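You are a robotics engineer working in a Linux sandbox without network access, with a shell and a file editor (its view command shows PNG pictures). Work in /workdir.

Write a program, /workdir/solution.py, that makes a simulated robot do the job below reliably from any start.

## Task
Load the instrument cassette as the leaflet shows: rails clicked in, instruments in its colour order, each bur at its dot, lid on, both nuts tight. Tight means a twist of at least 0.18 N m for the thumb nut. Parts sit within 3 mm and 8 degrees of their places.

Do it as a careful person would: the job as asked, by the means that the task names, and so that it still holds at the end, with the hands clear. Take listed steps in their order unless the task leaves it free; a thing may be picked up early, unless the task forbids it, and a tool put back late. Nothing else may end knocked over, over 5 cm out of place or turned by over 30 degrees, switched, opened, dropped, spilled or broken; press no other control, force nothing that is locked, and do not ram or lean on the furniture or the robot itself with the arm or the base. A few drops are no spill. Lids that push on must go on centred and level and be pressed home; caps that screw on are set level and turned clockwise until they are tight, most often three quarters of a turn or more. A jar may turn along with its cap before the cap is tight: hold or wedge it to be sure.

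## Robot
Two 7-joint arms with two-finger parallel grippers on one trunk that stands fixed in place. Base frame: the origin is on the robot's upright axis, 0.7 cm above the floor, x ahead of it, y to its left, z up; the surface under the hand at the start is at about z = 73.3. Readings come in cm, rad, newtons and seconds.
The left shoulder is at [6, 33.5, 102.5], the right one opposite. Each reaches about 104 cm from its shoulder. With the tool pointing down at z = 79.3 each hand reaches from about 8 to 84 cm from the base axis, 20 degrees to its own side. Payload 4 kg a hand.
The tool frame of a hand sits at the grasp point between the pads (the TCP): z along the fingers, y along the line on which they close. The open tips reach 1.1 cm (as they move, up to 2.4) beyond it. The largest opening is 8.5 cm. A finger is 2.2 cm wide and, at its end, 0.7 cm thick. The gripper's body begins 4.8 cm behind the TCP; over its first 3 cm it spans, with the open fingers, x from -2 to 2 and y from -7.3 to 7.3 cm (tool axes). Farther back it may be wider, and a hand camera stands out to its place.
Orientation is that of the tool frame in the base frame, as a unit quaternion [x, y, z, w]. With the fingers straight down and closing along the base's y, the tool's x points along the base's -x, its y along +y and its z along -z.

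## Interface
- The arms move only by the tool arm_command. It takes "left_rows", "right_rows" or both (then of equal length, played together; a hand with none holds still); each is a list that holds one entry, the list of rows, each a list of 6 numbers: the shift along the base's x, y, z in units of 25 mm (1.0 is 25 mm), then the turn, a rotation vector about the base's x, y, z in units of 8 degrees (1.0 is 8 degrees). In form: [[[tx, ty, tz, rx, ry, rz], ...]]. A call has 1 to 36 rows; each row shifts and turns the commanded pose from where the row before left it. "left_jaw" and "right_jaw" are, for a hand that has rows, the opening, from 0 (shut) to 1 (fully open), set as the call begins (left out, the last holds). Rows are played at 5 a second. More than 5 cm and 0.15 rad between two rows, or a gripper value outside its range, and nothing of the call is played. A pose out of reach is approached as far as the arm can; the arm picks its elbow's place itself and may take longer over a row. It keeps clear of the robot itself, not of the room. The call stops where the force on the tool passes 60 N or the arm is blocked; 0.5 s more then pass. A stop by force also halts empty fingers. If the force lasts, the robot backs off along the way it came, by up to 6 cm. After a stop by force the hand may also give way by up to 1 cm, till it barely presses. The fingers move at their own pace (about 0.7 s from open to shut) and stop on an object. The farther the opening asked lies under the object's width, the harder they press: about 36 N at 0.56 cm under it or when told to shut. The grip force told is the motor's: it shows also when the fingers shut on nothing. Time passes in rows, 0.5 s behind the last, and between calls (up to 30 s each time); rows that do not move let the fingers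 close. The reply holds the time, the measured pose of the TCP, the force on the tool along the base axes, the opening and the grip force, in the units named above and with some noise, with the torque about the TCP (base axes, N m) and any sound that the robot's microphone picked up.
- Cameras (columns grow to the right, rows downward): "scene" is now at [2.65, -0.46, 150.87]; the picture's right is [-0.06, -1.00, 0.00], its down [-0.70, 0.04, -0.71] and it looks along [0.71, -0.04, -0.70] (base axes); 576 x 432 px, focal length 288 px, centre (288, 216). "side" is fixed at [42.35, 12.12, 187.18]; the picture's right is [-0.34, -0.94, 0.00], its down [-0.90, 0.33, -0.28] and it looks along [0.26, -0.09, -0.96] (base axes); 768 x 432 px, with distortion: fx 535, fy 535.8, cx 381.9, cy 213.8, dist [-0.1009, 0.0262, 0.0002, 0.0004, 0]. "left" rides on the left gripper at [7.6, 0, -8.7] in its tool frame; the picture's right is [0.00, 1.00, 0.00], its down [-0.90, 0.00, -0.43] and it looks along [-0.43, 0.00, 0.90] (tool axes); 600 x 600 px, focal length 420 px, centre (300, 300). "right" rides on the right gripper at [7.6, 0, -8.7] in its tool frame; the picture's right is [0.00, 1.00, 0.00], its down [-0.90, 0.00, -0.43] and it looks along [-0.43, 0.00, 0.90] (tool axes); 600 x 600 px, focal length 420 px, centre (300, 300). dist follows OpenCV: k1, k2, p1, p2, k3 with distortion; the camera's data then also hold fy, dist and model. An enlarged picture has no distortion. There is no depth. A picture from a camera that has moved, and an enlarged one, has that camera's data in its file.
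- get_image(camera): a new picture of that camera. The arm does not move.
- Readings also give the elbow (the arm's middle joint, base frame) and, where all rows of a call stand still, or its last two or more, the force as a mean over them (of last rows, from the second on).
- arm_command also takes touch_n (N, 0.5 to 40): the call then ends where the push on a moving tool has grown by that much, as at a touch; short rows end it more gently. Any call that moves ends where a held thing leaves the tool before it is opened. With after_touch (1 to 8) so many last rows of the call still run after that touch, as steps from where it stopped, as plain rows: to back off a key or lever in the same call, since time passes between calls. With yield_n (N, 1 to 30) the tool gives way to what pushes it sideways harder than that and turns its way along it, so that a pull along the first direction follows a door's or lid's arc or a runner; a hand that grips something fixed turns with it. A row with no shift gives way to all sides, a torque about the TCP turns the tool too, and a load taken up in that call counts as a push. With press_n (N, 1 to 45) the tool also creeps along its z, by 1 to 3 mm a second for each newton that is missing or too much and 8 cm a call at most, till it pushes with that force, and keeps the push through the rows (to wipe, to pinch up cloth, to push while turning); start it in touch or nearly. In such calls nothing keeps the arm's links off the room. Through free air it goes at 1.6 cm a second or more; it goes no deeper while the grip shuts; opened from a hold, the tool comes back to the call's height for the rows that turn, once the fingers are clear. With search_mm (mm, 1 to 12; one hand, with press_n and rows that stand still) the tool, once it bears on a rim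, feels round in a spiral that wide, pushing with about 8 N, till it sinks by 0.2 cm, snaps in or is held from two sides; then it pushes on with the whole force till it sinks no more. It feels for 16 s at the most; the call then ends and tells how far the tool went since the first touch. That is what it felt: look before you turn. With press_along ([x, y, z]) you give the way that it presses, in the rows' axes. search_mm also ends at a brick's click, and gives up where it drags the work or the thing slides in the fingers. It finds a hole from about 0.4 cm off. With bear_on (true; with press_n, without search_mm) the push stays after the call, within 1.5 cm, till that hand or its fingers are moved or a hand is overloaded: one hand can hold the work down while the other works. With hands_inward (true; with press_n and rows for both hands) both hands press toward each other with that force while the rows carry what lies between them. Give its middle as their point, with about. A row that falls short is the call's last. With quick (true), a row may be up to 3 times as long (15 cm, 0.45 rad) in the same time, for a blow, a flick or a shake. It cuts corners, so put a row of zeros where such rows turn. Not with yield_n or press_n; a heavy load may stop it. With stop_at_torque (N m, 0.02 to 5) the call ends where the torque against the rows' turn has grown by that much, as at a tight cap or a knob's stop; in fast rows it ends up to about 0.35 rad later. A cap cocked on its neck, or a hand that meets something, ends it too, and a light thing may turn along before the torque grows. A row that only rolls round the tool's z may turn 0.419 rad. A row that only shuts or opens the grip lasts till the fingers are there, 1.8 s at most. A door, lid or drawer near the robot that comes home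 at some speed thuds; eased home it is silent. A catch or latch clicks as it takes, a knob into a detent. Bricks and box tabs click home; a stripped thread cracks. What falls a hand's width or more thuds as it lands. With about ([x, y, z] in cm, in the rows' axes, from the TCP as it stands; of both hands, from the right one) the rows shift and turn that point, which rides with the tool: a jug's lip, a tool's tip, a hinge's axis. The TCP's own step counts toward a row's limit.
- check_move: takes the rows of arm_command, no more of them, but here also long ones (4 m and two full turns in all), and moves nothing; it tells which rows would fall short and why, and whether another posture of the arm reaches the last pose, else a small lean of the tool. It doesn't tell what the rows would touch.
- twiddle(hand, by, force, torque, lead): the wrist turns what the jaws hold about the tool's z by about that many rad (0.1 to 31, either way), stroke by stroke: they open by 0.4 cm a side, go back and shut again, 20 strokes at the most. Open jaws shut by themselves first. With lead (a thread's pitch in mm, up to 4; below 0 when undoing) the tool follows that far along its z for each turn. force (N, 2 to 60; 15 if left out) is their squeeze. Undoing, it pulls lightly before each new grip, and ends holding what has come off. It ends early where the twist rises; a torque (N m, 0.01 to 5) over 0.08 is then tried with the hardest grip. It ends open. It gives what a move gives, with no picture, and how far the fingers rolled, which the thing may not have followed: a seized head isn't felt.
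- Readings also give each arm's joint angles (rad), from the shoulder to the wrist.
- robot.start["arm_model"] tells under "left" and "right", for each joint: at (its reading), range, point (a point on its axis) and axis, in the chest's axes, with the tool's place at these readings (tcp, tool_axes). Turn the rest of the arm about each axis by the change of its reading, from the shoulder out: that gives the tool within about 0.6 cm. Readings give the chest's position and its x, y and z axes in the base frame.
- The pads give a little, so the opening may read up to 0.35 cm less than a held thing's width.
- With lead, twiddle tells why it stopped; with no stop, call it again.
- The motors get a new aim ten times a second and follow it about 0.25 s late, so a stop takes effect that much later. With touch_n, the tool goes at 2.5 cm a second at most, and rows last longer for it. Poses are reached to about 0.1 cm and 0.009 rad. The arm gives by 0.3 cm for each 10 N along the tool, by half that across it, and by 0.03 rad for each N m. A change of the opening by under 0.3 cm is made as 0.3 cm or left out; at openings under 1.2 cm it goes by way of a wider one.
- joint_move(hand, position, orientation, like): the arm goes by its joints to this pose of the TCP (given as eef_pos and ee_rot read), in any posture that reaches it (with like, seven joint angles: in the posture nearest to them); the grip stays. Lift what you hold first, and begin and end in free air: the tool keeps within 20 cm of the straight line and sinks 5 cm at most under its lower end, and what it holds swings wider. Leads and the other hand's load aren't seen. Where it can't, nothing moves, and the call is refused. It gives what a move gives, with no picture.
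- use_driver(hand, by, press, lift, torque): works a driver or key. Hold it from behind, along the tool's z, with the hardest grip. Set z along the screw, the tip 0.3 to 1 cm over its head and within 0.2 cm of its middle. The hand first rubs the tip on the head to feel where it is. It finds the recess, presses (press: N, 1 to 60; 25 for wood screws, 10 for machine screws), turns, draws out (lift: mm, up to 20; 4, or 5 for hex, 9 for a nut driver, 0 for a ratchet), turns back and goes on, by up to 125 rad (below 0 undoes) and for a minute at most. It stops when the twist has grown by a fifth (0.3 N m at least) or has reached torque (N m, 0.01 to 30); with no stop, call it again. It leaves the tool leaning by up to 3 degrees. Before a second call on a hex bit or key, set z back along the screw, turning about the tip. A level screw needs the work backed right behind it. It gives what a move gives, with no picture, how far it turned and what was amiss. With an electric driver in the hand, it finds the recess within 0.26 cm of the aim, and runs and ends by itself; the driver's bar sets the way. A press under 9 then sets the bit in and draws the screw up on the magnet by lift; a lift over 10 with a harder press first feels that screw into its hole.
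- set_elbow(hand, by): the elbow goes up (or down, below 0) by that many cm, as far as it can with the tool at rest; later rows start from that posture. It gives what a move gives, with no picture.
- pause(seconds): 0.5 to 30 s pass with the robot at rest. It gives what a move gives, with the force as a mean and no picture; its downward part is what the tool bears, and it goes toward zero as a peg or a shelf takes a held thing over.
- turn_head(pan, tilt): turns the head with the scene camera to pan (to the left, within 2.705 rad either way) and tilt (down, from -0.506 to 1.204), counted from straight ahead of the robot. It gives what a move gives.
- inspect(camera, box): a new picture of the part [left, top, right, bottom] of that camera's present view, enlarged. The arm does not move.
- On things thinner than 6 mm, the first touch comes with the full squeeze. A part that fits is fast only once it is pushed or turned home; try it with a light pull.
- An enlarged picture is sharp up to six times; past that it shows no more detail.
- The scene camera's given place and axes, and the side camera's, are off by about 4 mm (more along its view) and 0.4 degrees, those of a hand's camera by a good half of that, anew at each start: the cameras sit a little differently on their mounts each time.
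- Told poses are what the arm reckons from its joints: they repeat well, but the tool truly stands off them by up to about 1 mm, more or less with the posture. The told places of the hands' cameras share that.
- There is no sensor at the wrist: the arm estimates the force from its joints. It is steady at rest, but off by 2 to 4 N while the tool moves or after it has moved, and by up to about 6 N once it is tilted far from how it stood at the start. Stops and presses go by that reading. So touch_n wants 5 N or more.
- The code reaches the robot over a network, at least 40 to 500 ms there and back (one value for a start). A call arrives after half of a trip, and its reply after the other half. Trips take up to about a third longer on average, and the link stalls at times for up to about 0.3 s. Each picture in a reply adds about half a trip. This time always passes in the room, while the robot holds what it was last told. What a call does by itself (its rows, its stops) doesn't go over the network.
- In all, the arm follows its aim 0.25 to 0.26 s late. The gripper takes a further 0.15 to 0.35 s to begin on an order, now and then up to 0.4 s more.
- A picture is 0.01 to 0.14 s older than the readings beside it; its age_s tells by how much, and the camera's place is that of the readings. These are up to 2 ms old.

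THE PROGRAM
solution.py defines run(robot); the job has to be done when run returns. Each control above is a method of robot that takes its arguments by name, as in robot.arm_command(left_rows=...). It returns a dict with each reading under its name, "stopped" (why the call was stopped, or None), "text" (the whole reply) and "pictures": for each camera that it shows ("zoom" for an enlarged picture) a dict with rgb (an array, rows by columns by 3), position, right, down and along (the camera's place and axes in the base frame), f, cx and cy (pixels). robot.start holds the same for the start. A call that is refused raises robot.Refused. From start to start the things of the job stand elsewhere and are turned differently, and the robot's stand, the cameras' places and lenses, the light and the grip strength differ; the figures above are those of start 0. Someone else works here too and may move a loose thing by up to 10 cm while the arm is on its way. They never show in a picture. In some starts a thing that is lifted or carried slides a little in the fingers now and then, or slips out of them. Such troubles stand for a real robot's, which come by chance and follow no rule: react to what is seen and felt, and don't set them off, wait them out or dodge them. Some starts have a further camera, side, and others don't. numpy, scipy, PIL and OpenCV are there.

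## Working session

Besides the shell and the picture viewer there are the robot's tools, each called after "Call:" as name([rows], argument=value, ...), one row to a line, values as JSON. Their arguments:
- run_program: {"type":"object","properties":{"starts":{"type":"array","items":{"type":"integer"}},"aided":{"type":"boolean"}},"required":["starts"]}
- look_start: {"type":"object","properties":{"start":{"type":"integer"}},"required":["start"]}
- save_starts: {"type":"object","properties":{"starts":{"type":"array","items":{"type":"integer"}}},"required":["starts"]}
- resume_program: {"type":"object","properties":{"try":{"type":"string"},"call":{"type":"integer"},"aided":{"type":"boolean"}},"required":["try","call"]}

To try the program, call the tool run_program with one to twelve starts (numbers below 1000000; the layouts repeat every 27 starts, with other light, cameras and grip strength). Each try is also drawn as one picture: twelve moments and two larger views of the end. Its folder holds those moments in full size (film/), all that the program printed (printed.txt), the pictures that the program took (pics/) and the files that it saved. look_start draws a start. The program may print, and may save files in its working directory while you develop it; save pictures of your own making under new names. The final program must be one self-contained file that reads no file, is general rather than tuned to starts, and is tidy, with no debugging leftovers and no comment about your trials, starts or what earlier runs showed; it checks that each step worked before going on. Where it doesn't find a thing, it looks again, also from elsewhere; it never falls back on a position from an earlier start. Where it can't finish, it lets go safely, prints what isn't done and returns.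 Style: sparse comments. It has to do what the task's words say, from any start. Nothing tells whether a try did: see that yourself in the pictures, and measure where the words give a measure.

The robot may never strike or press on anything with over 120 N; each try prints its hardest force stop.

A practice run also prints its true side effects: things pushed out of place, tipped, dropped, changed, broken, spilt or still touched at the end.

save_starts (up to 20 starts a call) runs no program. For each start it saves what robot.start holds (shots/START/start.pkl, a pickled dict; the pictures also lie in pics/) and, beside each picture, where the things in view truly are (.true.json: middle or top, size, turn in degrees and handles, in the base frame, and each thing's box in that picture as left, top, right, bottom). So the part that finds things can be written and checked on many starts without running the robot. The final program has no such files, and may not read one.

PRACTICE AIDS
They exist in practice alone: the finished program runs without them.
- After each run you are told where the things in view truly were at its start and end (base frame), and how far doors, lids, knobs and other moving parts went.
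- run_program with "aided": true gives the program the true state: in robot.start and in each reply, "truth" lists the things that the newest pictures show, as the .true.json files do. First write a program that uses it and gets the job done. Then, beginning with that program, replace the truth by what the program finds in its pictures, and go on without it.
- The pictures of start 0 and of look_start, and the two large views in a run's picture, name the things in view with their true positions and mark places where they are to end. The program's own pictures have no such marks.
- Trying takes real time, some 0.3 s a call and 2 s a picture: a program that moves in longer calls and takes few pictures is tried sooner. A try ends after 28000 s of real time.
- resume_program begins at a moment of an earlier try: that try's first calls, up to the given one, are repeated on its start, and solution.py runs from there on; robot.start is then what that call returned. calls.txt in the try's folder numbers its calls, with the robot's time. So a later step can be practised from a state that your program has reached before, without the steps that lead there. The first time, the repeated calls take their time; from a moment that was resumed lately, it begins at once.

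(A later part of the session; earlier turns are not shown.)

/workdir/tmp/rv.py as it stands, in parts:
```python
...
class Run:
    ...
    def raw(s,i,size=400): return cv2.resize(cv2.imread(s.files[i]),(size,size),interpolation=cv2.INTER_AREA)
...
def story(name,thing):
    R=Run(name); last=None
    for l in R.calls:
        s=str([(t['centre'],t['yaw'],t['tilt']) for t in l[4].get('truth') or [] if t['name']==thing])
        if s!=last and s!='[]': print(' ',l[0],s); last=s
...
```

```bash
cd /workdir && cat src/c_vision.py; cat tmp/rv.py
```

```text
# ---------------------------------------------------------------- vision

# Bounds of hue, saturation and value, once the table top has been scaled to white. Gold has a second set for its glint.
COLOURS = {
    'teal': (170, 196, .35, 1, .1, 2), 'blue': (208, 232, .3, 1, .15, 2), 'green': (95, 130, .22, 1, .15, 2),
    'purple': (255, 295, .18, 1, .2, 2), 'red': (-8, 7, .42, 1, .3, 2), 'orange': (19, 30, .57, 1, .55, 2),
    'yellow': (43, 56, .48, 1, .45, 2), 'pink': (322, 352, .22, .6, .4, 2),
    'gold': [(37, 50, .55, 1, .35, 2), (46, 62, .33, 1, .9, 2)],
    'brown': (6, 19, .38, .75, .2, .9), 'wood': (24, 40, .2, .65, .25, 2), 'black': (-99, 459, 0, .4, 0, .38),
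    'grey': (-99, 459, 0, .3, .4, 1), 'white': (-99, 459, 0, .16, .8, 2), 'steel': (-99, 459, 0, .3, .15, 2),
    'any': (-99, 459, 0, 1, 0, 2), 'mark': (-99, 459, 0, 1, 0, 2),
}
RANDOM = np.random.default_rng(0)


def likeness(rgb, colour, shaded=False):
    """How much each pixel looks like the colour, from 0 to 1."""
    hsv, like = cv2.cvtColor(rgb, cv2.COLOR_RGB2HSV), 0
    for low, high in np.float32(COLOURS[colour]).reshape(-1, 3, 2).swapaxes(1, 2):
        low[2] *= not shaded
        off = hsv - (low + high) / 2
        off[..., 0] = (off[..., 0] + 180) % 360 - 180
        like = np.clip((1 + ((high - low) / 2 - abs(off)) / np.float32([4, .08, .12])).min(-1), like, 1)
    return like * (rgb[..., 0] > 0)


def table_colour(picture):
    pixels = picture['rgb'][::4, ::4].reshape(-1, 3).astype(float)
    return np.median(pixels[(np.ptp(pixels, axis=1) < .2 * pixels.max(1)) & (pixels.max(1) > 90)], axis=0)


class View:
    """A picture with its camera, and the shapes that may stand in the way."""

    def __init__(self, picture, white, blockers=()):
        axes = np.transpose([picture[key] for key in ('right', 'down', 'along')])
        self.pose = frame(Rotation.from_matrix(axes), picture['position'])
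        self.focal, self.centre = picture['f'], np.array([picture['cx'], picture['cy']]) - .5
        self.rgb = cv2.GaussianBlur(np.float32((picture['rgb'] + 1.) / white), (0, 0), .8)
        self.rgb /= np.clip(np.percentile(self.rgb[::8, ::8].max(2), 65), .7, 1.3)
        self.blockers = list(blockers)

    @property
    def eye(self):
        return self.pose[:3, 3]

    def project(self, points):
        local = apply(inv(self.pose), points)
        return self.focal * local[..., :2] / np.maximum(local[..., 2:], .1) + self.centre

    def scale(self, point):
        """Pixels per cm at that point."""
        return self.focal / norm(point - self.eye)

    def sample(self, pixels, image=None):
        return cv2.remap(self.rgb if image is None else image, np.float32(pixels), None, cv2.INTER_LINEAR)

    def shows(self, points, blockers=()):
        pixels = self.project(points)
        shown = ((pixels > 5) & (pixels < np.array(self.rgb.shape[1::-1]) - 6)).all(1)
        for shape, pose in [*self.blockers, *blockers]:
            shown &= ~shape.hides(pose, self.eye, points)
        return shown

    def without(self, things):
        """A copy in which the hands and these shapes are blacked out."""
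        view = copy.copy(self)
        view.rgb = self.rgb.copy()
        for shape, pose in [*self.blockers, *things]:
            for _, corners in shape.pieces:
                if apply(inv(self.pose) @ pose, corners)[:, 2].min() > 3:
                    cv2.fillConvexPoly(view.rgb, cv2.convexHull(np.int32(self.project(apply(pose, corners)))), 0)
        return view

    def moved(self, motion):
        view = copy.copy(self)
        view.pose, view.blockers = motion @ self.pose, [(shape, motion @ pose) for shape, pose in self.blockers]
        return view

    def flatten(self, plane, reach, scale):
        """The picture laid on the plane: rows run along its x, columns along its y, from -reach on."""
        steps = np.array([[0, 1 / scale, -reach], [1 / scale, 0, -reach], [0, 0, 0], [0, 0, 1]])
        lens = np.array([[self.focal, 0, self.centre[0], 0], [0, self.focal, self.centre[1], 0], [0, 0, 1, 0]])
        return cv2.warpPerspective(self.rgb, lens @ inv(self.pose) @ plane @ steps, (int(2 * reach * scale),) * 2,
                                   flags=cv2.WARP_INVERSE_MAP | cv2.INTER_LINEAR)

    def footprint(self, height):
        """The level frame at which the camera looks, and about how far around it the picture goes."""
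        ray = self.pose[:3, :3] @ [*(np.array(self.rgb.shape[1::-1]) / 2 - self.centre) / self.focal, 1]
        depth = (height - self.eye[2]) / ray[2]
        return shift(*self.eye + depth * ray), .62 * depth * self.rgb.shape[1] / self.focal

    def outline(self, shape, pose, blockers):
        """Visible points on the shape's outline, with their outward normals and colours."""
        body = np.zeros(self.rgb.shape[:2], np.uint8)
        spacing = max(3, shape.radius * self.scale(pose[:3, 3]) / 40)
        parts = []
        for colour, corners in shape.pieces:
            if colour:
                corners = apply(pose, corners)
                pixels = self.project(corners)
                ring = cv2.convexHull(np.float32(pixels), returnPoints=False)[:, 0]
                cv2.fillConvexPoly(body, np.int32(pixels[ring].round()), 1)
                ring = np.r_[ring, ring[0]]
                steps = np.diff(pixels[ring], axis=0)
                run = np.r_[0, np.cumsum(norm(steps, axis=1))]
                ticks = np.arange(0, .999 * run[-1], max(spacing, run[-1] / 500))
                parts.append((np.transpose([np.interp(ticks, run, c) for c in corners[ring].T]),
                              unit(steps[np.searchsorted(run, ticks, 'right') - 1])[:, ::-1] * (1, -1),
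                              [colour] * len(ticks)))
        points, normals, colours = map(np.concatenate, zip(*parts))
        free = (self.sample([self.project(points) + 2.5 * normals], body)[0] == 0) | (colours == 'mark')
        keep = free & self.shows(points, blockers)
        return points[keep], normals[keep], colours[keep]

    def tint(self, point, radius):
        """The median colour around a point."""
        around = np.transpose(every(*[np.linspace(-.7, .7, 7) * radius * self.scale(point)] * 2))
        return np.median(self.sample([self.project([point]) + around]), axis=1, keepdims=True)

    def edges(self, points, normals, colours, span):
        """Along each normal: edges with the colour on their inside, and the same less if it goes on outside."""
        lines = self.project(points)[:, None] + np.arange(-span, span + 1)[:, None] * normals[:, None]
        aside = 1.5 * normals[:, None, ::-1] * (1, -1)
        left, right = self.sample(lines + aside), self.sample(lines - aside)
        rgb = (left + right + self.sample(lines)) / 3
        across, along = norm(np.gradient(rgb, axis=1), axis=2), norm(left - right, axis=2) / 3
        strength = np.maximum(across - .7 * along - .004, 0) / (across + .02)
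        strength *= across >= ndimage.maximum_filter1d(across, 3)
        like = np.zeros_like(strength)
        for colour in set(colours):
            own = colours == colour
            like[own] = likeness(rgb[own], 'steel' if colour in ('grey', 'white') else colour, shaded=True)
        strength *= .1 + .9 * np.maximum(np.roll(like, 2, 1), np.roll(like, 5, 1))
        return strength, strength * (1 - .6 * np.roll(like, -3, 1))


def fit(shape, pose, views, spread, axes=None, blockers=()):
    """The pose near this one whose outline lies best on the views' edges, and the share of it that does.

    spread holds the likely shifts along, and turns about, the axes of a frame (the shape's own if none).
    """
    axes = pose @ shift(*shape.middle) if axes is None else axes
    spread, best, share = np.array(spread, float), np.zeros(6), 0

    def motion(step):
        return axes @ nudge(step * spread) @ inv(axes)

    for width in (1, .3, .08):
        moves = [motion(best + .01 * step) @ inv(motion(best)) for step in np.eye(6)]
        seen = [(view, *view.outline(shape, motion(best) @ pose, blockers)) for view in views]
        seen = [entry for entry in seen if len(entry[1]) > 5]
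        if not seen:
            return pose, 0
        slopes = np.float32(np.hstack([
            [((view.project(apply(move, points)) - view.project(points)) * normals).sum(1) * 100 for move in moves]
            for view, points, normals, _ in seen]))
        sway = norm(slopes, axis=0) * width
        span = int(min(3 * sway.max(), 150)) + 10
        found, merit = map(np.vstack, zip(*(view.edges(*outline, span) for view, *outline in seen)))
        merit[:, :6] = merit[:, -6:] = 0
        starts = np.int32(np.arange(len(merit)) * merit.shape[1])

        def look_up(table, steps):
            return table.take(starts + np.clip(np.float32(steps) @ slopes + span + .5, 0, 2 * span).astype(np.int32))

        cloud = np.vstack([np.zeros(6), RANDOM.normal(size=(int(600 + 2400 * width), 6)) * width])
        for generation in range(7):
            blur = int(max(3, .5 * np.median(sway) * .7 ** generation)) | 1
            table = ndimage.uniform_filter1d(ndimage.maximum_filter1d(merit, blur), blur)
            score = look_up(table, cloud).mean(1) - .003 * ((best + cloud) ** 2).sum(1)
            elite = cloud[np.argsort(-score)[:50]]
            a, b, c = elite[RANDOM.integers(50, size=(3, 450))]
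            cloud = np.vstack([elite, a + (b - c) * RANDOM.uniform(.1, .7, (450, 1))])
        best = best + elite[0]
        slack = int(max(1.5, .04 * seen[0][0].scale(pose[:3, 3])) + .5)
        share = np.minimum(look_up(ndimage.maximum_filter1d(found, 2 * slack + 1), elite[:1]) / .3, 1).mean()
    return motion(best) @ pose, share


def best_of(fits):
    return max(fits, key=lambda result: result[1])


def find_dots(view, plane, reach):
    """Round dark dots on the plane, as points in space."""
    scale = 20
    grey = cv2.GaussianBlur(np.log(view.flatten(plane, reach, scale).mean(2) + .05), (0, 0), .09 * scale)
    gx, gy = np.gradient(grey)
    (xx, xy), yy = np.gradient(gx), np.gradient(gy, axis=1)
    mean, skew = (xx + yy) / 2, np.hypot((xx - yy) / 2, xy)
    i, j = np.nonzero((mean == ndimage.maximum_filter(mean, 9)) & (mean > .01) & (skew < .25 * mean))
    places = np.c_[i - gx[i, j] / xx[i, j], j - gy[i, j] / yy[i, j]] / scale - reach
    return apply(plane, np.c_[places, 0 * i])


def fit_grid(view, pose, height, reach=13):
    """The pose of a thing that bears the dot grid at that height, or None.

    Of the ways in which the grid covers the dots equally well, the one nearest to the given pose is taken.
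    """
    plane = pose @ shift(0, 0, height)
    dots = find_dots(view, plane, reach)
    places = apply(inv(plane), dots) @ [1, 1j, 0]
    pairs = cKDTree(dots).query_pairs(1.2 * DOT_PITCH, output_type='ndarray')
    links = places[pairs[:, 0]] - places[pairs[:, 1]]
    if len(links) < 25:
        return None
    way = np.exp(1j * np.angle((links ** 4).sum()) / 4)
    even = (abs(np.angle((links / way) ** 4)) < .5) & (abs(abs(links) / np.median(abs(links)) - 1) < .1)
    dots = dots[np.unique(pairs[even])]
    if len(dots) < 25:
        return None
    pixels = view.project(dots)
    dots = view.eye + (dots - view.eye) * DOT_PITCH / abs(links[even]).mean()
    crowd = cKDTree(dots).query_ball_point(dots, 2.5, return_length=True)
    seed = dots[np.argmax(crowd - norm(dots - plane[:3, 3], axis=1))]
    start = lattice = shift(*seed - plane[:3, 3]) @ plane @ turn('z', np.angle(way, deg=True))
    for radius, slack in ((2.5, .2), (5, .2), (9, .15), (22, .12), (22, .05)):
        eye, local = apply(inv(lattice), [view.eye]), apply(inv(lattice), dots)
        local = eye + (local - eye) * eye[:, 2:] / (eye - local)[:, 2:]
        cells = np.round(local / DOT_PITCH)
        used = (norm(local - cells * DOT_PITCH, axis=1) < slack) & (norm(local, axis=1) < radius)

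        def errors(step):
            seen = view.project(apply(start @ nudge(step), cells[used] * DOT_PITCH))
            return np.r_[(seen - pixels[used]).ravel(), step * (.1, .1, .5, .5, .5, .1)]

        lattice = start @ nudge(least_squares(errors, np.zeros(6), loss='soft_l1', f_scale=.3).x)
    if used.sum() < 25:
        return None
    quarter, i, j = every((0, 90, 180, 270), np.arange(-12.5, 13), np.arange(-12.5, 13))
    options = lattice @ shift(i * DOT_PITCH, j * DOT_PITCH, -height) @ turn('z', quarter)
    halves = np.where(quarter[:, None] % 180, DOT_COUNT[::-1], DOT_COUNT) / 2
    covered = (abs(cells[used, None, :2] - np.c_[i, j]) < halves).all(2).sum(0)
    distance, angle = apart(options, pose)
    return options[np.argmax(covered - np.minimum(2 * distance, 1.5) - .3 * distance - .05 * angle)]


def spot_patches(view, shape, height):
    """Level frames on the patches that have about the shape's colour and size, x along their length."""
    scale, colour = 8, shape.pieces[0][0]
    size = np.ptp(np.vstack([points for c, points in shape.pieces if c == colour]), axis=0).max()
    plane, reach = view.footprint(height)
    mask = np.uint8(likeness(view.flatten(plane, reach, scale), colour) > .5)
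    mask = cv2.morphologyEx(cv2.medianBlur(mask, 3), cv2.MORPH_OPEN, np.ones((3, 3)))
    spots = []
    for contour in cv2.findContours(mask, cv2.RETR_EXTERNAL, cv2.CHAIN_APPROX_SIMPLE)[0]:
        (y, x), sides, angle = cv2.minAreaRect(contour)
        length, width = max(sides) / scale, min(sides) / scale
        if .65 * size < length < size + 3 and .5 < width < 4.5:
            yaw = (90 if sides[0] > sides[1] else 0) - angle
            spots.append(plane @ shift(x / scale - reach, y / scale - reach, 0) @ turn('z', yaw))
    return spots


def spot_burs(view, shape, height):
    """Level frames on what looks most like this bur lying down, x from its shank to its head."""
    scale, colour, radius = 16, shape.pieces[0][0], shape.halves[0, 0] - .03
    plane, reach = view.footprint(height)
    spots = []
    for yaw in np.arange(0, 180, 7.5):
        turned = plane @ turn('z', yaw)
        flat = view.flatten(turned, reach, scale)
        along, across = (np.sqrt(cv2.transform(cv2.Sobel(flat, -1, *order, scale=1 / 8) ** 2, np.ones((1, 3))))
                         for order in ((0, 1), (1, 0)))
        sides = cv2.blur(cv2.dilate(np.maximum(across - along - .004, 0) / (across + .03), np.ones((1, 3))), (1, 17))
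        ends = cv2.blur(cv2.dilate(np.maximum(along - .4 * across - .004, 0) / (along + .03), np.ones((5, 1))), (5, 1))
        body = cv2.blur(likeness(flat, colour), (9, 15))

        def at(image, x, y):
            return np.roll(image, (-round(x * scale), -round(y * scale)), (0, 1))

        for way in (1, -1):
            score = at(body, .9 * way, 0) ** 3 * (1 - .7 * at(sides, -2.6 * way, 0))
            for side in (1, -1):
                shank = at(sides, -.4 * way, .15 * side) * at(sides, -1.1 * way, .15 * side)
                head = at(ends, .2 * way, .3 * side) * at(ends, 1.65 * way, .15 * side)
                score *= at(sides, .9 * way, radius * side) * np.sqrt((shank + .01) * (head + .02))
            for _ in range(3):
                i, j = np.unravel_index(score.argmax(), score.shape)
                spots.append((score[i, j], turned @ shift(i / scale - reach, j / scale - reach, 0)
                              @ turn('z', 90 - 90 * way)))
                score[max(i - scale, 0):i + scale, max(j - scale, 0):j + scale] = 0
    least, best = max(.0002, .1 * max(score for score, _ in spots)), []
    for score, spot in sorted(spots, key=lambda entry: -entry[0]):
        if score > least and len(best) < 8 and all(np.greater(apart(spot, other), (1, 60)).any() for other in best):
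            best.append(spot)
    return best


def spot_upright(view, shape, board):
    """Poses at which this bur may stand at the board's rack: in its six holes, and where its colour stands out."""
    poses = board @ shift(*every(RACK_X + .3 * np.arange(-7, 8), .3 * np.arange(-46, 47), .8))
    heads = view.project(apply(poses, shape.centres[:1])).reshape(15, -1, 2)
    like = likeness(view.sample(heads), shape.pieces[0][0])
    score = ndimage.gaussian_filter(like, 1) - ndimage.gaussian_filter(like, (1, 4))
    likely = (score == ndimage.maximum_filter(score, 7)) & (score > .2)
    likely[7, 11::14] = True
    return poses[likely.ravel()]
# helpers on a run's recorded fits:  R=Run('011_start1'); R.view(id); R.show([fit numbers]); R.truth(call)
import sys,pickle,glob,os,json,time
sys.path.insert(0,'/workdir/tmp')
from dv import load,mont,stack
for f in sorted(glob.glob('/workdir/src/[a-z]_*.py')): exec(open(f).read())
np.set_printoptions(precision=2, suppress=True, linewidth=200)
import warnings; warnings.filterwarnings('ignore', 'Gimbal')
def vec(T): return None if T is None else np.r_[T[:3,3],Rotation.from_matrix(T[:3,:3]).as_euler('xyz',degrees=True)].round(2)
def draw(view,items,blockers=(),crop=None,zoom=.6,dot=1):
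    im=np.uint8(np.clip(view.rgb*180,0,255))[:,:,::-1].copy()
    for (shape,pose),col in zip(items,[(0,0,255),(0,255,0),(255,0,0)]*20):
        X,n,c=view.outline(shape,pose,blockers)
        for u in view.project(X): cv2.circle(im,tuple(np.int32(u.round())),dot,col,-1)
    if crop:
        shape,pose=items[0]; u=view.project(apply(pose,shape.points)); c=(u.max(0)+u.min(0))/2; r=min(np.ptp(u,axis=0).max()*zoom+10,max(im.shape)/2)
        im=cv2.resize(cv2.getRectSubPix(im,(int(2*r),)*2,tuple(map(float,c))),(crop,crop),interpolation=cv2.INTER_AREA)
    return im
NAMES={'grey bur':'tapered bur','gold bur':'diamond bur','white bur':'ceramic bur','brown bur':'coarse sanding bur','pink bur':'fine sanding bur','black bur':'polishing bur','lid':'cassette lid','bur block':'bur block','red instrument':'blunt probe','yellow instrument':'small curette','green instrument':'groove file','purple instrument':'edge lifter','orange instrument':'packing spatula'}
def unpack(bl): return [(Shape(*p),T) for p,T in bl]
class Run:
    def __init__(s,name):
        s.dir=f'/workdir/runs/{name}'; s.L=pickle.load(open(s.dir+'/log.pkl','rb')); s.F=pickle.load(open(s.dir+'/fits.pkl','rb'))
        s.calls=[l for l in s.L if l[1] in('inspect','get_image')]
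        fs=sorted(glob.glob(s.dir+'/pics/*.png'),key=lambda f:int(os.path.basename(f).split('_')[0]))
        s.files=fs[len(fs)-len(s.calls):]
        s.meta={}
        for f in s.F:
            for v in f['views']: s.meta.setdefault(v['id'],v)
    def view(s,i):
        m=i if isinstance(i,dict) else s.meta.get(i)
        if m is None:
            cam=s.calls[i][2]['camera']; j=min((j for j in s.meta if s.calls[j][2]['camera']==cam and j>4),key=lambda j:j)
            js=[j for j in s.meta if s.calls[j][2]['camera']==cam]; j=js[min(3,len(js)-1)]
            v0=View(load(s.files[j]),s.meta[j]['white']); v=View(load(s.files[i]),s.meta[j]['white'])
            v.pose=v.pose@inv(v0.pose)@s.meta[j]['pose']; st=s.calls[i][4]
            v.blockers=[(gripper(st[h+'_gripper_width']),frame(Rotation.from_quat(st[h+'_ee_rot']),st[h+'_eef_pos'])) for h in('left','right')]
            return v
        v=View(load(s.files[m['id']]),m['white'],unpack(m['blockers'])); v.pose=m['pose']; return v
    def args(s,n):
        f=s.F[n]; return dict(shape=Shape(*f['shape']),pose=f['pose'],views=[s.view(v) for v in f['views']],spread=f['spread'],axes=f['axes'],blockers=unpack(f['blockers']))
    def ims(s,n,size=400,zoom=.6,start=True):
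        a=s.args(n); return [draw(v,[(a['shape'],s.F[n]['out'][0])]+[(a['shape'],a['pose'])]*start,a['blockers'],size,zoom) for v in a['views']]
    def raw(s,i,size=400): return cv2.resize(cv2.imread(s.files[i]),(size,size),interpolation=cv2.INTER_AREA)
    def truth(s,call=10**9):
        T={}
        for l in s.L:
            if l[0]>call: break
            N={}
            if l[1] in('inspect','get_image'):
                for x in l[4].get('truth') or []: N.setdefault(x['name'],[]).append(x)
            T.update(N)
        return T
def story(name,thing):
    R=Run(name); last=None
    for l in R.calls:
        s=str([(t['centre'],t['yaw'],t['tilt']) for t in l[4].get('truth') or [] if t['name']==thing])
        if s!=last and s!='[]': print(' ',l[0],s); last=s
def pics(R,a,b): return [i for i,l in enumerate(R.calls) if a<=l[0]<=b]
def takes(R,a,b): return [n for n,f in enumerate(R.F) if a<=f['call']<=b and f.get('spread')==(.2,.2,.03,0,0,1.5)]
def stub(R,call):
    """a Cell as after the survey"""
    class Rb: start=R.L[call-1][4]
    c=Cell(Rb); c.surveyed=True
    c.cassette.pose=levelled([f for f in R.F if f.get('grid')==FLOOR and f['out'] is not None and f['call']<=call][-1]['out']); c.table=c.cassette.pose[2,3]
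    W=[f for f in R.F if 'shape' in f and f['shape'][0][0]=='wood' and f['call']<=call]
    c.boards[0].pose=[f for f in W if len(f['shape'])==1][0]['out'][0]; c.boards[1].pose=[f for f in W if len(f['shape'])>1][-1]['out'][0]
    return c
```

```bash
cd /workdir && cat tmp/lg.sh; sed -n 332,520p runs/037_start3/out.txt | cut -c1-150 | grep -v '^ *$' | head -120
```

```text
#!/bin/sh
# tmp/lg.sh run from to [width] [lines]: compact log
grep -v '~fit' runs/$1/out.txt | awk -v a="#$2 " -v n=$2 -v m=$3 'match($0,/^ *#[0-9]+ /){k=substr($0,index($0,"#")+1)+0; if(k>=n)p=1; if(k>m)exit} p{print}' | sed 's/  */ /g; s/the force on the tool changed by as much.*/TOUCH/; s/; the commanded pose.*//; s/stopped in row/STOP/; s/ *$//' | grep -v 'views_of\|free_hands' | uniq | cut -c1-${4:-170} | head -${5:-70}
 > load bur block
  > examine bur block
     #40 93s r rows=5 jaw=1.00 [ 39.71 -18.01  88.07] F [ 1.   1.  -2.9] w 8.53 0.0 
   > offset bur block
   < offset [30.94,2.32,97.77] 0.0s
       ~fit298 blue [V18] [<35.68 -20.73 75.32 |22.6 -3.5 41.3>,0.43]
       ~fit299 blue [V18] [<35.60 -20.77 75.74 |-17.5 -1.4 -138.4>,0.43]
       ~fit300 blue [V18] [<35.54 -20.76 76.29 |95.9 1.2 41.5>,0.99]
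       ~fit301 blue [V18] [<36.67 -21.75 76.12 |84.7 0.7 -138.6>,0.99]
       ~fit302 blue [V18] [<36.24 -21.27 76.93 |-160.7 2.5 41.9>,0.20]
       ~fit303 blue [V18] [<35.91 -21.28 76.34 |156.9 -0.8 -138.6>,0.45]
       ~fit304 blue [V18] [<36.66 -21.69 76.13 |-81.1 0.8 41.7>,0.94]
       ~fit305 blue [V18] [<35.59 -20.67 75.90 |-95.2 -0.1 -138.5>,0.99]
     #42 96s r rows=5 [ 45.01 -24.01  88.02] F [-1.7  3.9 -2.2] w 8.53 0.1 
   > offset bur block
   < offset [31.63,1.83,154.80] 0.0s
       ~fit306 blue [V18,V19] [<35.96 -21.10 75.31 |24.5 0.1 41.5>,0.38]
       ~fit307 blue [V18,V19] [<36.02 -21.12 75.35 |-23.9 0.5 -138.9>,0.44]
       ~fit308 blue [V18,V19] [<35.64 -20.73 75.84 |90.5 0.2 41.5>,0.87]
       ~fit309 blue [V18,V19] [<36.62 -21.83 75.77 |89.3 -0.1 -138.5>,0.82]
       ~fit310 blue [V18,V19] [<35.99 -21.20 75.41 |-148.0 0.4 41.6>,0.53]
       ~fit311 blue [V18,V19] [<35.93 -21.62 76.12 |152.2 -0.6 -138.4>,0.41]
       ~fit312 blue [V18,V19] [<36.63 -21.82 75.77 |-89.1 0.2 41.6>,0.81]
       ~fit313 blue [V18,V19] [<35.66 -20.70 75.83 |-90.6 -0.2 -138.6>,0.92]
       ~fit314 blue [V18,V19] [<35.96 -21.50 74.76 |8.7 -3.9 41.0>,0.27]
       ~fit315 blue [V18,V19] [<35.97 -20.92 74.96 |-22.9 0.1 -138.7>,0.45]
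       ~fit316 blue [V18,V19] [<35.64 -20.73 75.85 |91.4 0.5 41.5>,0.87]
       ~fit317 blue [V18,V19] [<36.64 -21.82 75.77 |88.9 -0.3 -138.5>,0.84]
       ~fit318 blue [V18,V19] [<36.48 -21.53 76.73 |-156.0 2.9 42.7>,0.44]
       ~fit319 blue [V18,V19] [<36.17 -21.49 76.26 |159.7 -0.8 -138.4>,0.40]
       ~fit320 blue [V18,V19] [<36.65 -21.82 75.79 |-88.8 0.8 41.7>,0.81]
       ~fit321 blue [V18,V19] [<35.65 -20.72 75.85 |-91.0 0.0 -138.6>,0.91]
  < examine True 6.6s
  > offset bur block
  < offset [31.59,1.76,153.59] 0.0s
  > best
  < best Plan(right c55.6 w1.5 g<0.00 -2.50 0.75 |90.0 0.0 180.0> t<36.18 -21.28 78.30 |-179.4 0.2 41.4> to<39.67 -32.64 77.72 |133.0 0.0 -90.0>) 0.9s
  > take bur block
     #44 104s r rows=23 jaw=0.41 [ 36.16 -21.3   80.81] F [-2.1  2.  -1.2] w 3.51 0.2 
       ~fit322 blue [V20] [<35.70 -20.65 75.81 |-90.6 -0.2 -138.3>,0.91]
     #46 106s r rows=5 jaw=0.29 [ 36.22 -21.26  79.81] F [ 0.   2.  -1.2] w 2.52 0.0 
     #47 108s r rows=7 touch_n=8 [ 36.24 -21.2   78.16] F [-0.7  1.7 -1.1] w 2.52 0.1 
     #48 110s r rows=4 jaw=0.00 [ 36.25 -21.21  78.17] F [-0.2  1.7 -1.4] w 1.48 35.2 
     #49 112s r rows=6 [ 36.25 -21.21  79.75] F [-2.   0.5 -2.6] w 1.48 35.8 
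  > put_down right
     #50 118s r rows=25 [ 39.58 -32.64  79.17] F [-0.1  1.2 -2.7] w 1.48 35.8 
     #51 120s r rows=7 touch_n=8 [ 39.64 -32.64  77.62] F [-0.6  2.   4.5] w 1.48 36.1 
     #52 123s r rows=3 jaw=0.22 [ 39.64 -32.63  77.62] F [ 0.   1.7 -0.9] w 1.83 0.7 
     #53 125s r rows=6 [ 41.06 -32.66  78.79] F [-1.4  0.  -4. ] w 1.83 0.2 
     #54 127s r rows=7 [ 41.01 -32.65  85.48] F [-0.2  1.7 -2.7] w 1.83 0.0 
 < load False 44.4s
 > load bur block
  > examine bur block
     #55 130s r rows=10 jaw=1.00 [ 39.28 -27.47  87.82] F [-1.5  1.1 -2.1] w 8.53 0.0 
   > offset bur block
   < offset [37.76,1.04,43.94] 0.0s
       ~fit323 blue [V21] [<38.48 -32.84 74.64 |0.7 0.0 -90.1>,0.75]
       ~fit324 blue [V21] [<38.42 -32.86 74.64 |1.4 -0.5 90.0>,0.76]
       ~fit325 blue [V21] [<38.84 -32.78 75.34 |88.7 2.2 -90.0>,0.61]
       ~fit326 blue [V21] [<38.07 -32.96 75.35 |88.3 0.9 89.9>,0.64]
       ~fit327 blue [V21] [<38.46 -32.87 76.11 |178.5 0.2 -90.0>,0.81]
       ~fit328 blue [V21] [<38.45 -32.86 76.11 |175.8 0.2 90.0>,0.75]
       ~fit329 blue [V21] [<38.03 -32.48 76.18 |-86.4 -0.1 -90.0>,0.57]
       ~fit330 blue [V21] [<39.11 -32.44 76.11 |-71.5 1.7 89.9>,0.83]
     #57 133s r rows=6 [ 50.23 -27.39  87.79] F [-1.4 -0.4 -1.8] w 8.53 0.0 
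   > offset bur block
   < offset [37.61,-0.45,10.98] 0.0s
       ~fit331 blue [V21,V22] [<38.43 -32.75 74.63 |-1.4 -0.1 -90.1>,0.74]
       ~fit332 blue [V21,V22] [<38.40 -32.75 74.65 |2.8 0.1 89.9>,0.72]
       ~fit333 blue [V21,V22] [<39.44 -32.77 76.09 |101.8 -0.3 -90.0>,0.58]
       ~fit334 blue [V21,V22] [<37.94 -32.75 75.73 |77.5 0.3 90.1>,0.57]
       ~fit335 blue [V21,V22] [<38.47 -32.74 76.14 |178.4 -0.2 -90.0>,0.77]
       ~fit336 blue [V21,V22] [<38.46 -32.74 76.11 |-177.8 0.2 90.0>,0.72]
       ~fit337 blue [V21,V22] [<37.95 -33.18 75.78 |-78.2 -0.0 -90.1>,0.65]
       ~fit338 blue [V21,V22] [<39.44 -33.05 76.09 |-101.2 0.2 90.0>,0.55]
       ~fit339 blue [V21,V22] [<38.42 -32.75 74.63 |-1.5 -0.1 -90.1>,0.75]
       ~fit340 blue [V21,V22] [<38.39 -32.74 74.62 |3.1 0.4 90.0>,0.71]
       ~fit341 blue [V21,V22] [<39.13 -32.74 75.59 |108.5 0.3 -90.2>,0.66]
       ~fit342 blue [V21,V22] [<37.96 -32.76 75.75 |77.4 0.2 89.9>,0.58]
       ~fit343 blue [V21,V22] [<38.46 -32.73 76.14 |178.5 -0.4 -90.0>,0.77]
       ~fit344 blue [V21,V22] [<38.47 -32.73 76.14 |-177.0 0.1 89.9>,0.73]
       ~fit345 blue [V21,V22] [<37.95 -33.10 75.74 |-77.2 0.0 -90.1>,0.65]
       ~fit346 blue [V21,V22] [<39.41 -32.52 76.05 |-102.5 0.5 90.1>,0.55]
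  < examine True 7.0s
  > offset bur block
  < offset [37.52,-0.43,169.22] 0.0s
  > best
  < best Plan(right c0.0 w2.2 g<0.00 0.00 3.13 |180.0 0.0 180.0> t<38.50 -32.75 77.83 |-178.5 0.1 89.9> to<62.69 -4.13 78.30 |180.0 0.0 -100.8>) 0.0s
  > post_watcher right bur block
     #59 137s l rows=11 jaw=1.00 [62.79 19.67 94.07] F [-0.1  1.4  0.7] w 8.53 0.1 
  > take bur block
     #60 144s r rows=29 jaw=0.41 [ 38.48 -32.77  80.38] F [-0.3  1.6 -1.6] w 3.57 0.0 
       ~fit347 blue [V23] [<38.52 -32.54 74.66 |-1.5 -0.1 -90.0>,0.71]
     #62 146s r rows=5 jaw=0.38 [ 38.66 -32.5   79.23] F [-1.8  1.8 -2.2] w 3.16 0.1 
     #63 148s r rows=7 touch_n=8 [ 38.6  -32.49  77.72] F [-0.8  2.7 -1. ] w 3.16 0.0 
     #64 150s r rows=4 jaw=0.00 [ 38.6  -32.48  77.73] F [-0.1  2.4 -0.7] w 2.2 35.6 
     #65 152s r rows=6 [ 38.55 -32.48  79.27] F [-2.1  1.  -5. ] w 2.2 35.6 
  > insert bur block
     grid348 V24 <57.21 -2.79 74.90 |-0.0 0.2 -10.7> d<0.16 -0.12 0.23 |-0.0 0.2 0.2>
     #67 160s r rows=32 [62.72 -4.21 79.77] F [-0.4  1.1 -3.5] w 2.2 35.6 rel -0.02 -0.04 1.53 |-0.0 0.0 -0.3
   > measure_grip right
    > views_of bur block right
       grid349 V25 <56.98 -2.75 74.64 |-0.3 0.6 -10.8> d<-0.07 -0.12 -0.03 |-0.3 0.6 0.1>
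       grid350 V27 <57.20 -2.80 74.89 |-0.0 0.2 -10.7> d<0.23 -0.01 0.25 |-0.0 0.2 0.1>
    < views_of [V26,V28] 5.3s
        ~fit351 blue [V26,V28] [<62.67 -4.09 76.73 |0.4 -0.3 78.9>,0.64]
        ~fit352 blue [V26,V28] [<62.67 -4.08 76.75 |0.4 -0.2 78.9>,0.66]
        ~fit353 blue [V26,V28] [<62.65 -4.07 76.75 |1.4 -0.1 78.9>,0.66]
     #72 164s r rows=3 [62.56 -4.39 79.29] F [ 0.1  3.  -3.7] w 2.2 35.5 rel -0.04 0.04 1.13 |0.2 -0.1 0.2
     #73 165s r rows=3 [62.57 -4.38 78.89] F [-0.4  2.2 -3.2] w 2.2 35.8 rel -0.03 0.03 0.73 |0.2 -0.1 0.2
     #74 167s r rows=8 [62.62 -4.32 78.29] F [-1.   3.2  1.4] w 2.2 35.7 rel -0.00 -0.01 0.13 |0.1 0.6 0.2
     #75 169s r rows=3 [62.63 -4.32 78.29] F [-1.7  2.9  3.4] w 2.2 36.0 rel 0.00 -0.02 0.13 |0.1 0.6 0.2
     #76 172s r rows=19 touch_n=40 [62.61 -4.33 78.15] F [-2.5  1.   0.6] w 2.2 35.3 rel 0.00 -0.03 -0.01 |-0.3 0.3 -0.1 stopped in row 12 (right hand
     #77 174s r rows=3 jaw=0.31 [62.56 -4.31 78.17] F [-1.3  1.3 -2.7] w 2.55 0.0 
     #78 176s r rows=6 [62.59 -4.34 80.14] F [ 0.1  0.8 -5.9] w 2.55 0.1 
     #79 178s r rows=6 [62.57 -4.35 85.07] F [-0.1  1.5 -3.2] w 2.55 0.1 
  > secure bur block right
   > check bur block right
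    > views_of bur block right
       grid354 V29 <56.96 -2.73 74.66 |-0.2 0.6 -10.8> d<-0.03 0.01 0.02 |-0.2 0.6 -0.1>
```

```bash
cd /workdir && cat > tmp/t1.py <<'E'
exec(open('tmp/rv.py').read())
R=Run('037_start3')
ims=[R.raw(i,380) for i in (18,19,21,22,23,26,28,30)]
cv2.imwrite('tmp/o.png',np.vstack([np.hstack(ims[:4]),np.hstack(ims[4:])]))
story('037_start3','bur block')
E
python3 tmp/t1.py | head -20
```

```text
  3 [([57.1, -48.4, 76.4], 9.0, 0)]
  39 [([36.4, -21.2, 75.9], -138.0, 90)]
  56 [([38.7, -32.8, 75.6], 90.0, 180)]
  66 [([38.6, -32.8, 77.1], 90.0, 180)]
  68 [([62.9, -4.1, 77.7], -101.0, 179)]
  71 [([62.9, -4.1, 77.8], -101.0, 179)]
  80 [([62.9, -4.3, 76.5], -101.0, 180)]
  92 [([63.7, -3.9, 76.5], -101.0, 180)]
  108 [([63.6, -3.9, 76.5], -101.0, 180)]
  136 [([63.5, -3.8, 76.5], -101.0, 180)]
  151 [([63.4, -3.8, 76.5], -100.0, 180)]
  165 [([63.3, -3.8, 76.5], -101.0, 180)]
  177 [([63.1, -3.8, 76.5], -100.0, 180)]
```

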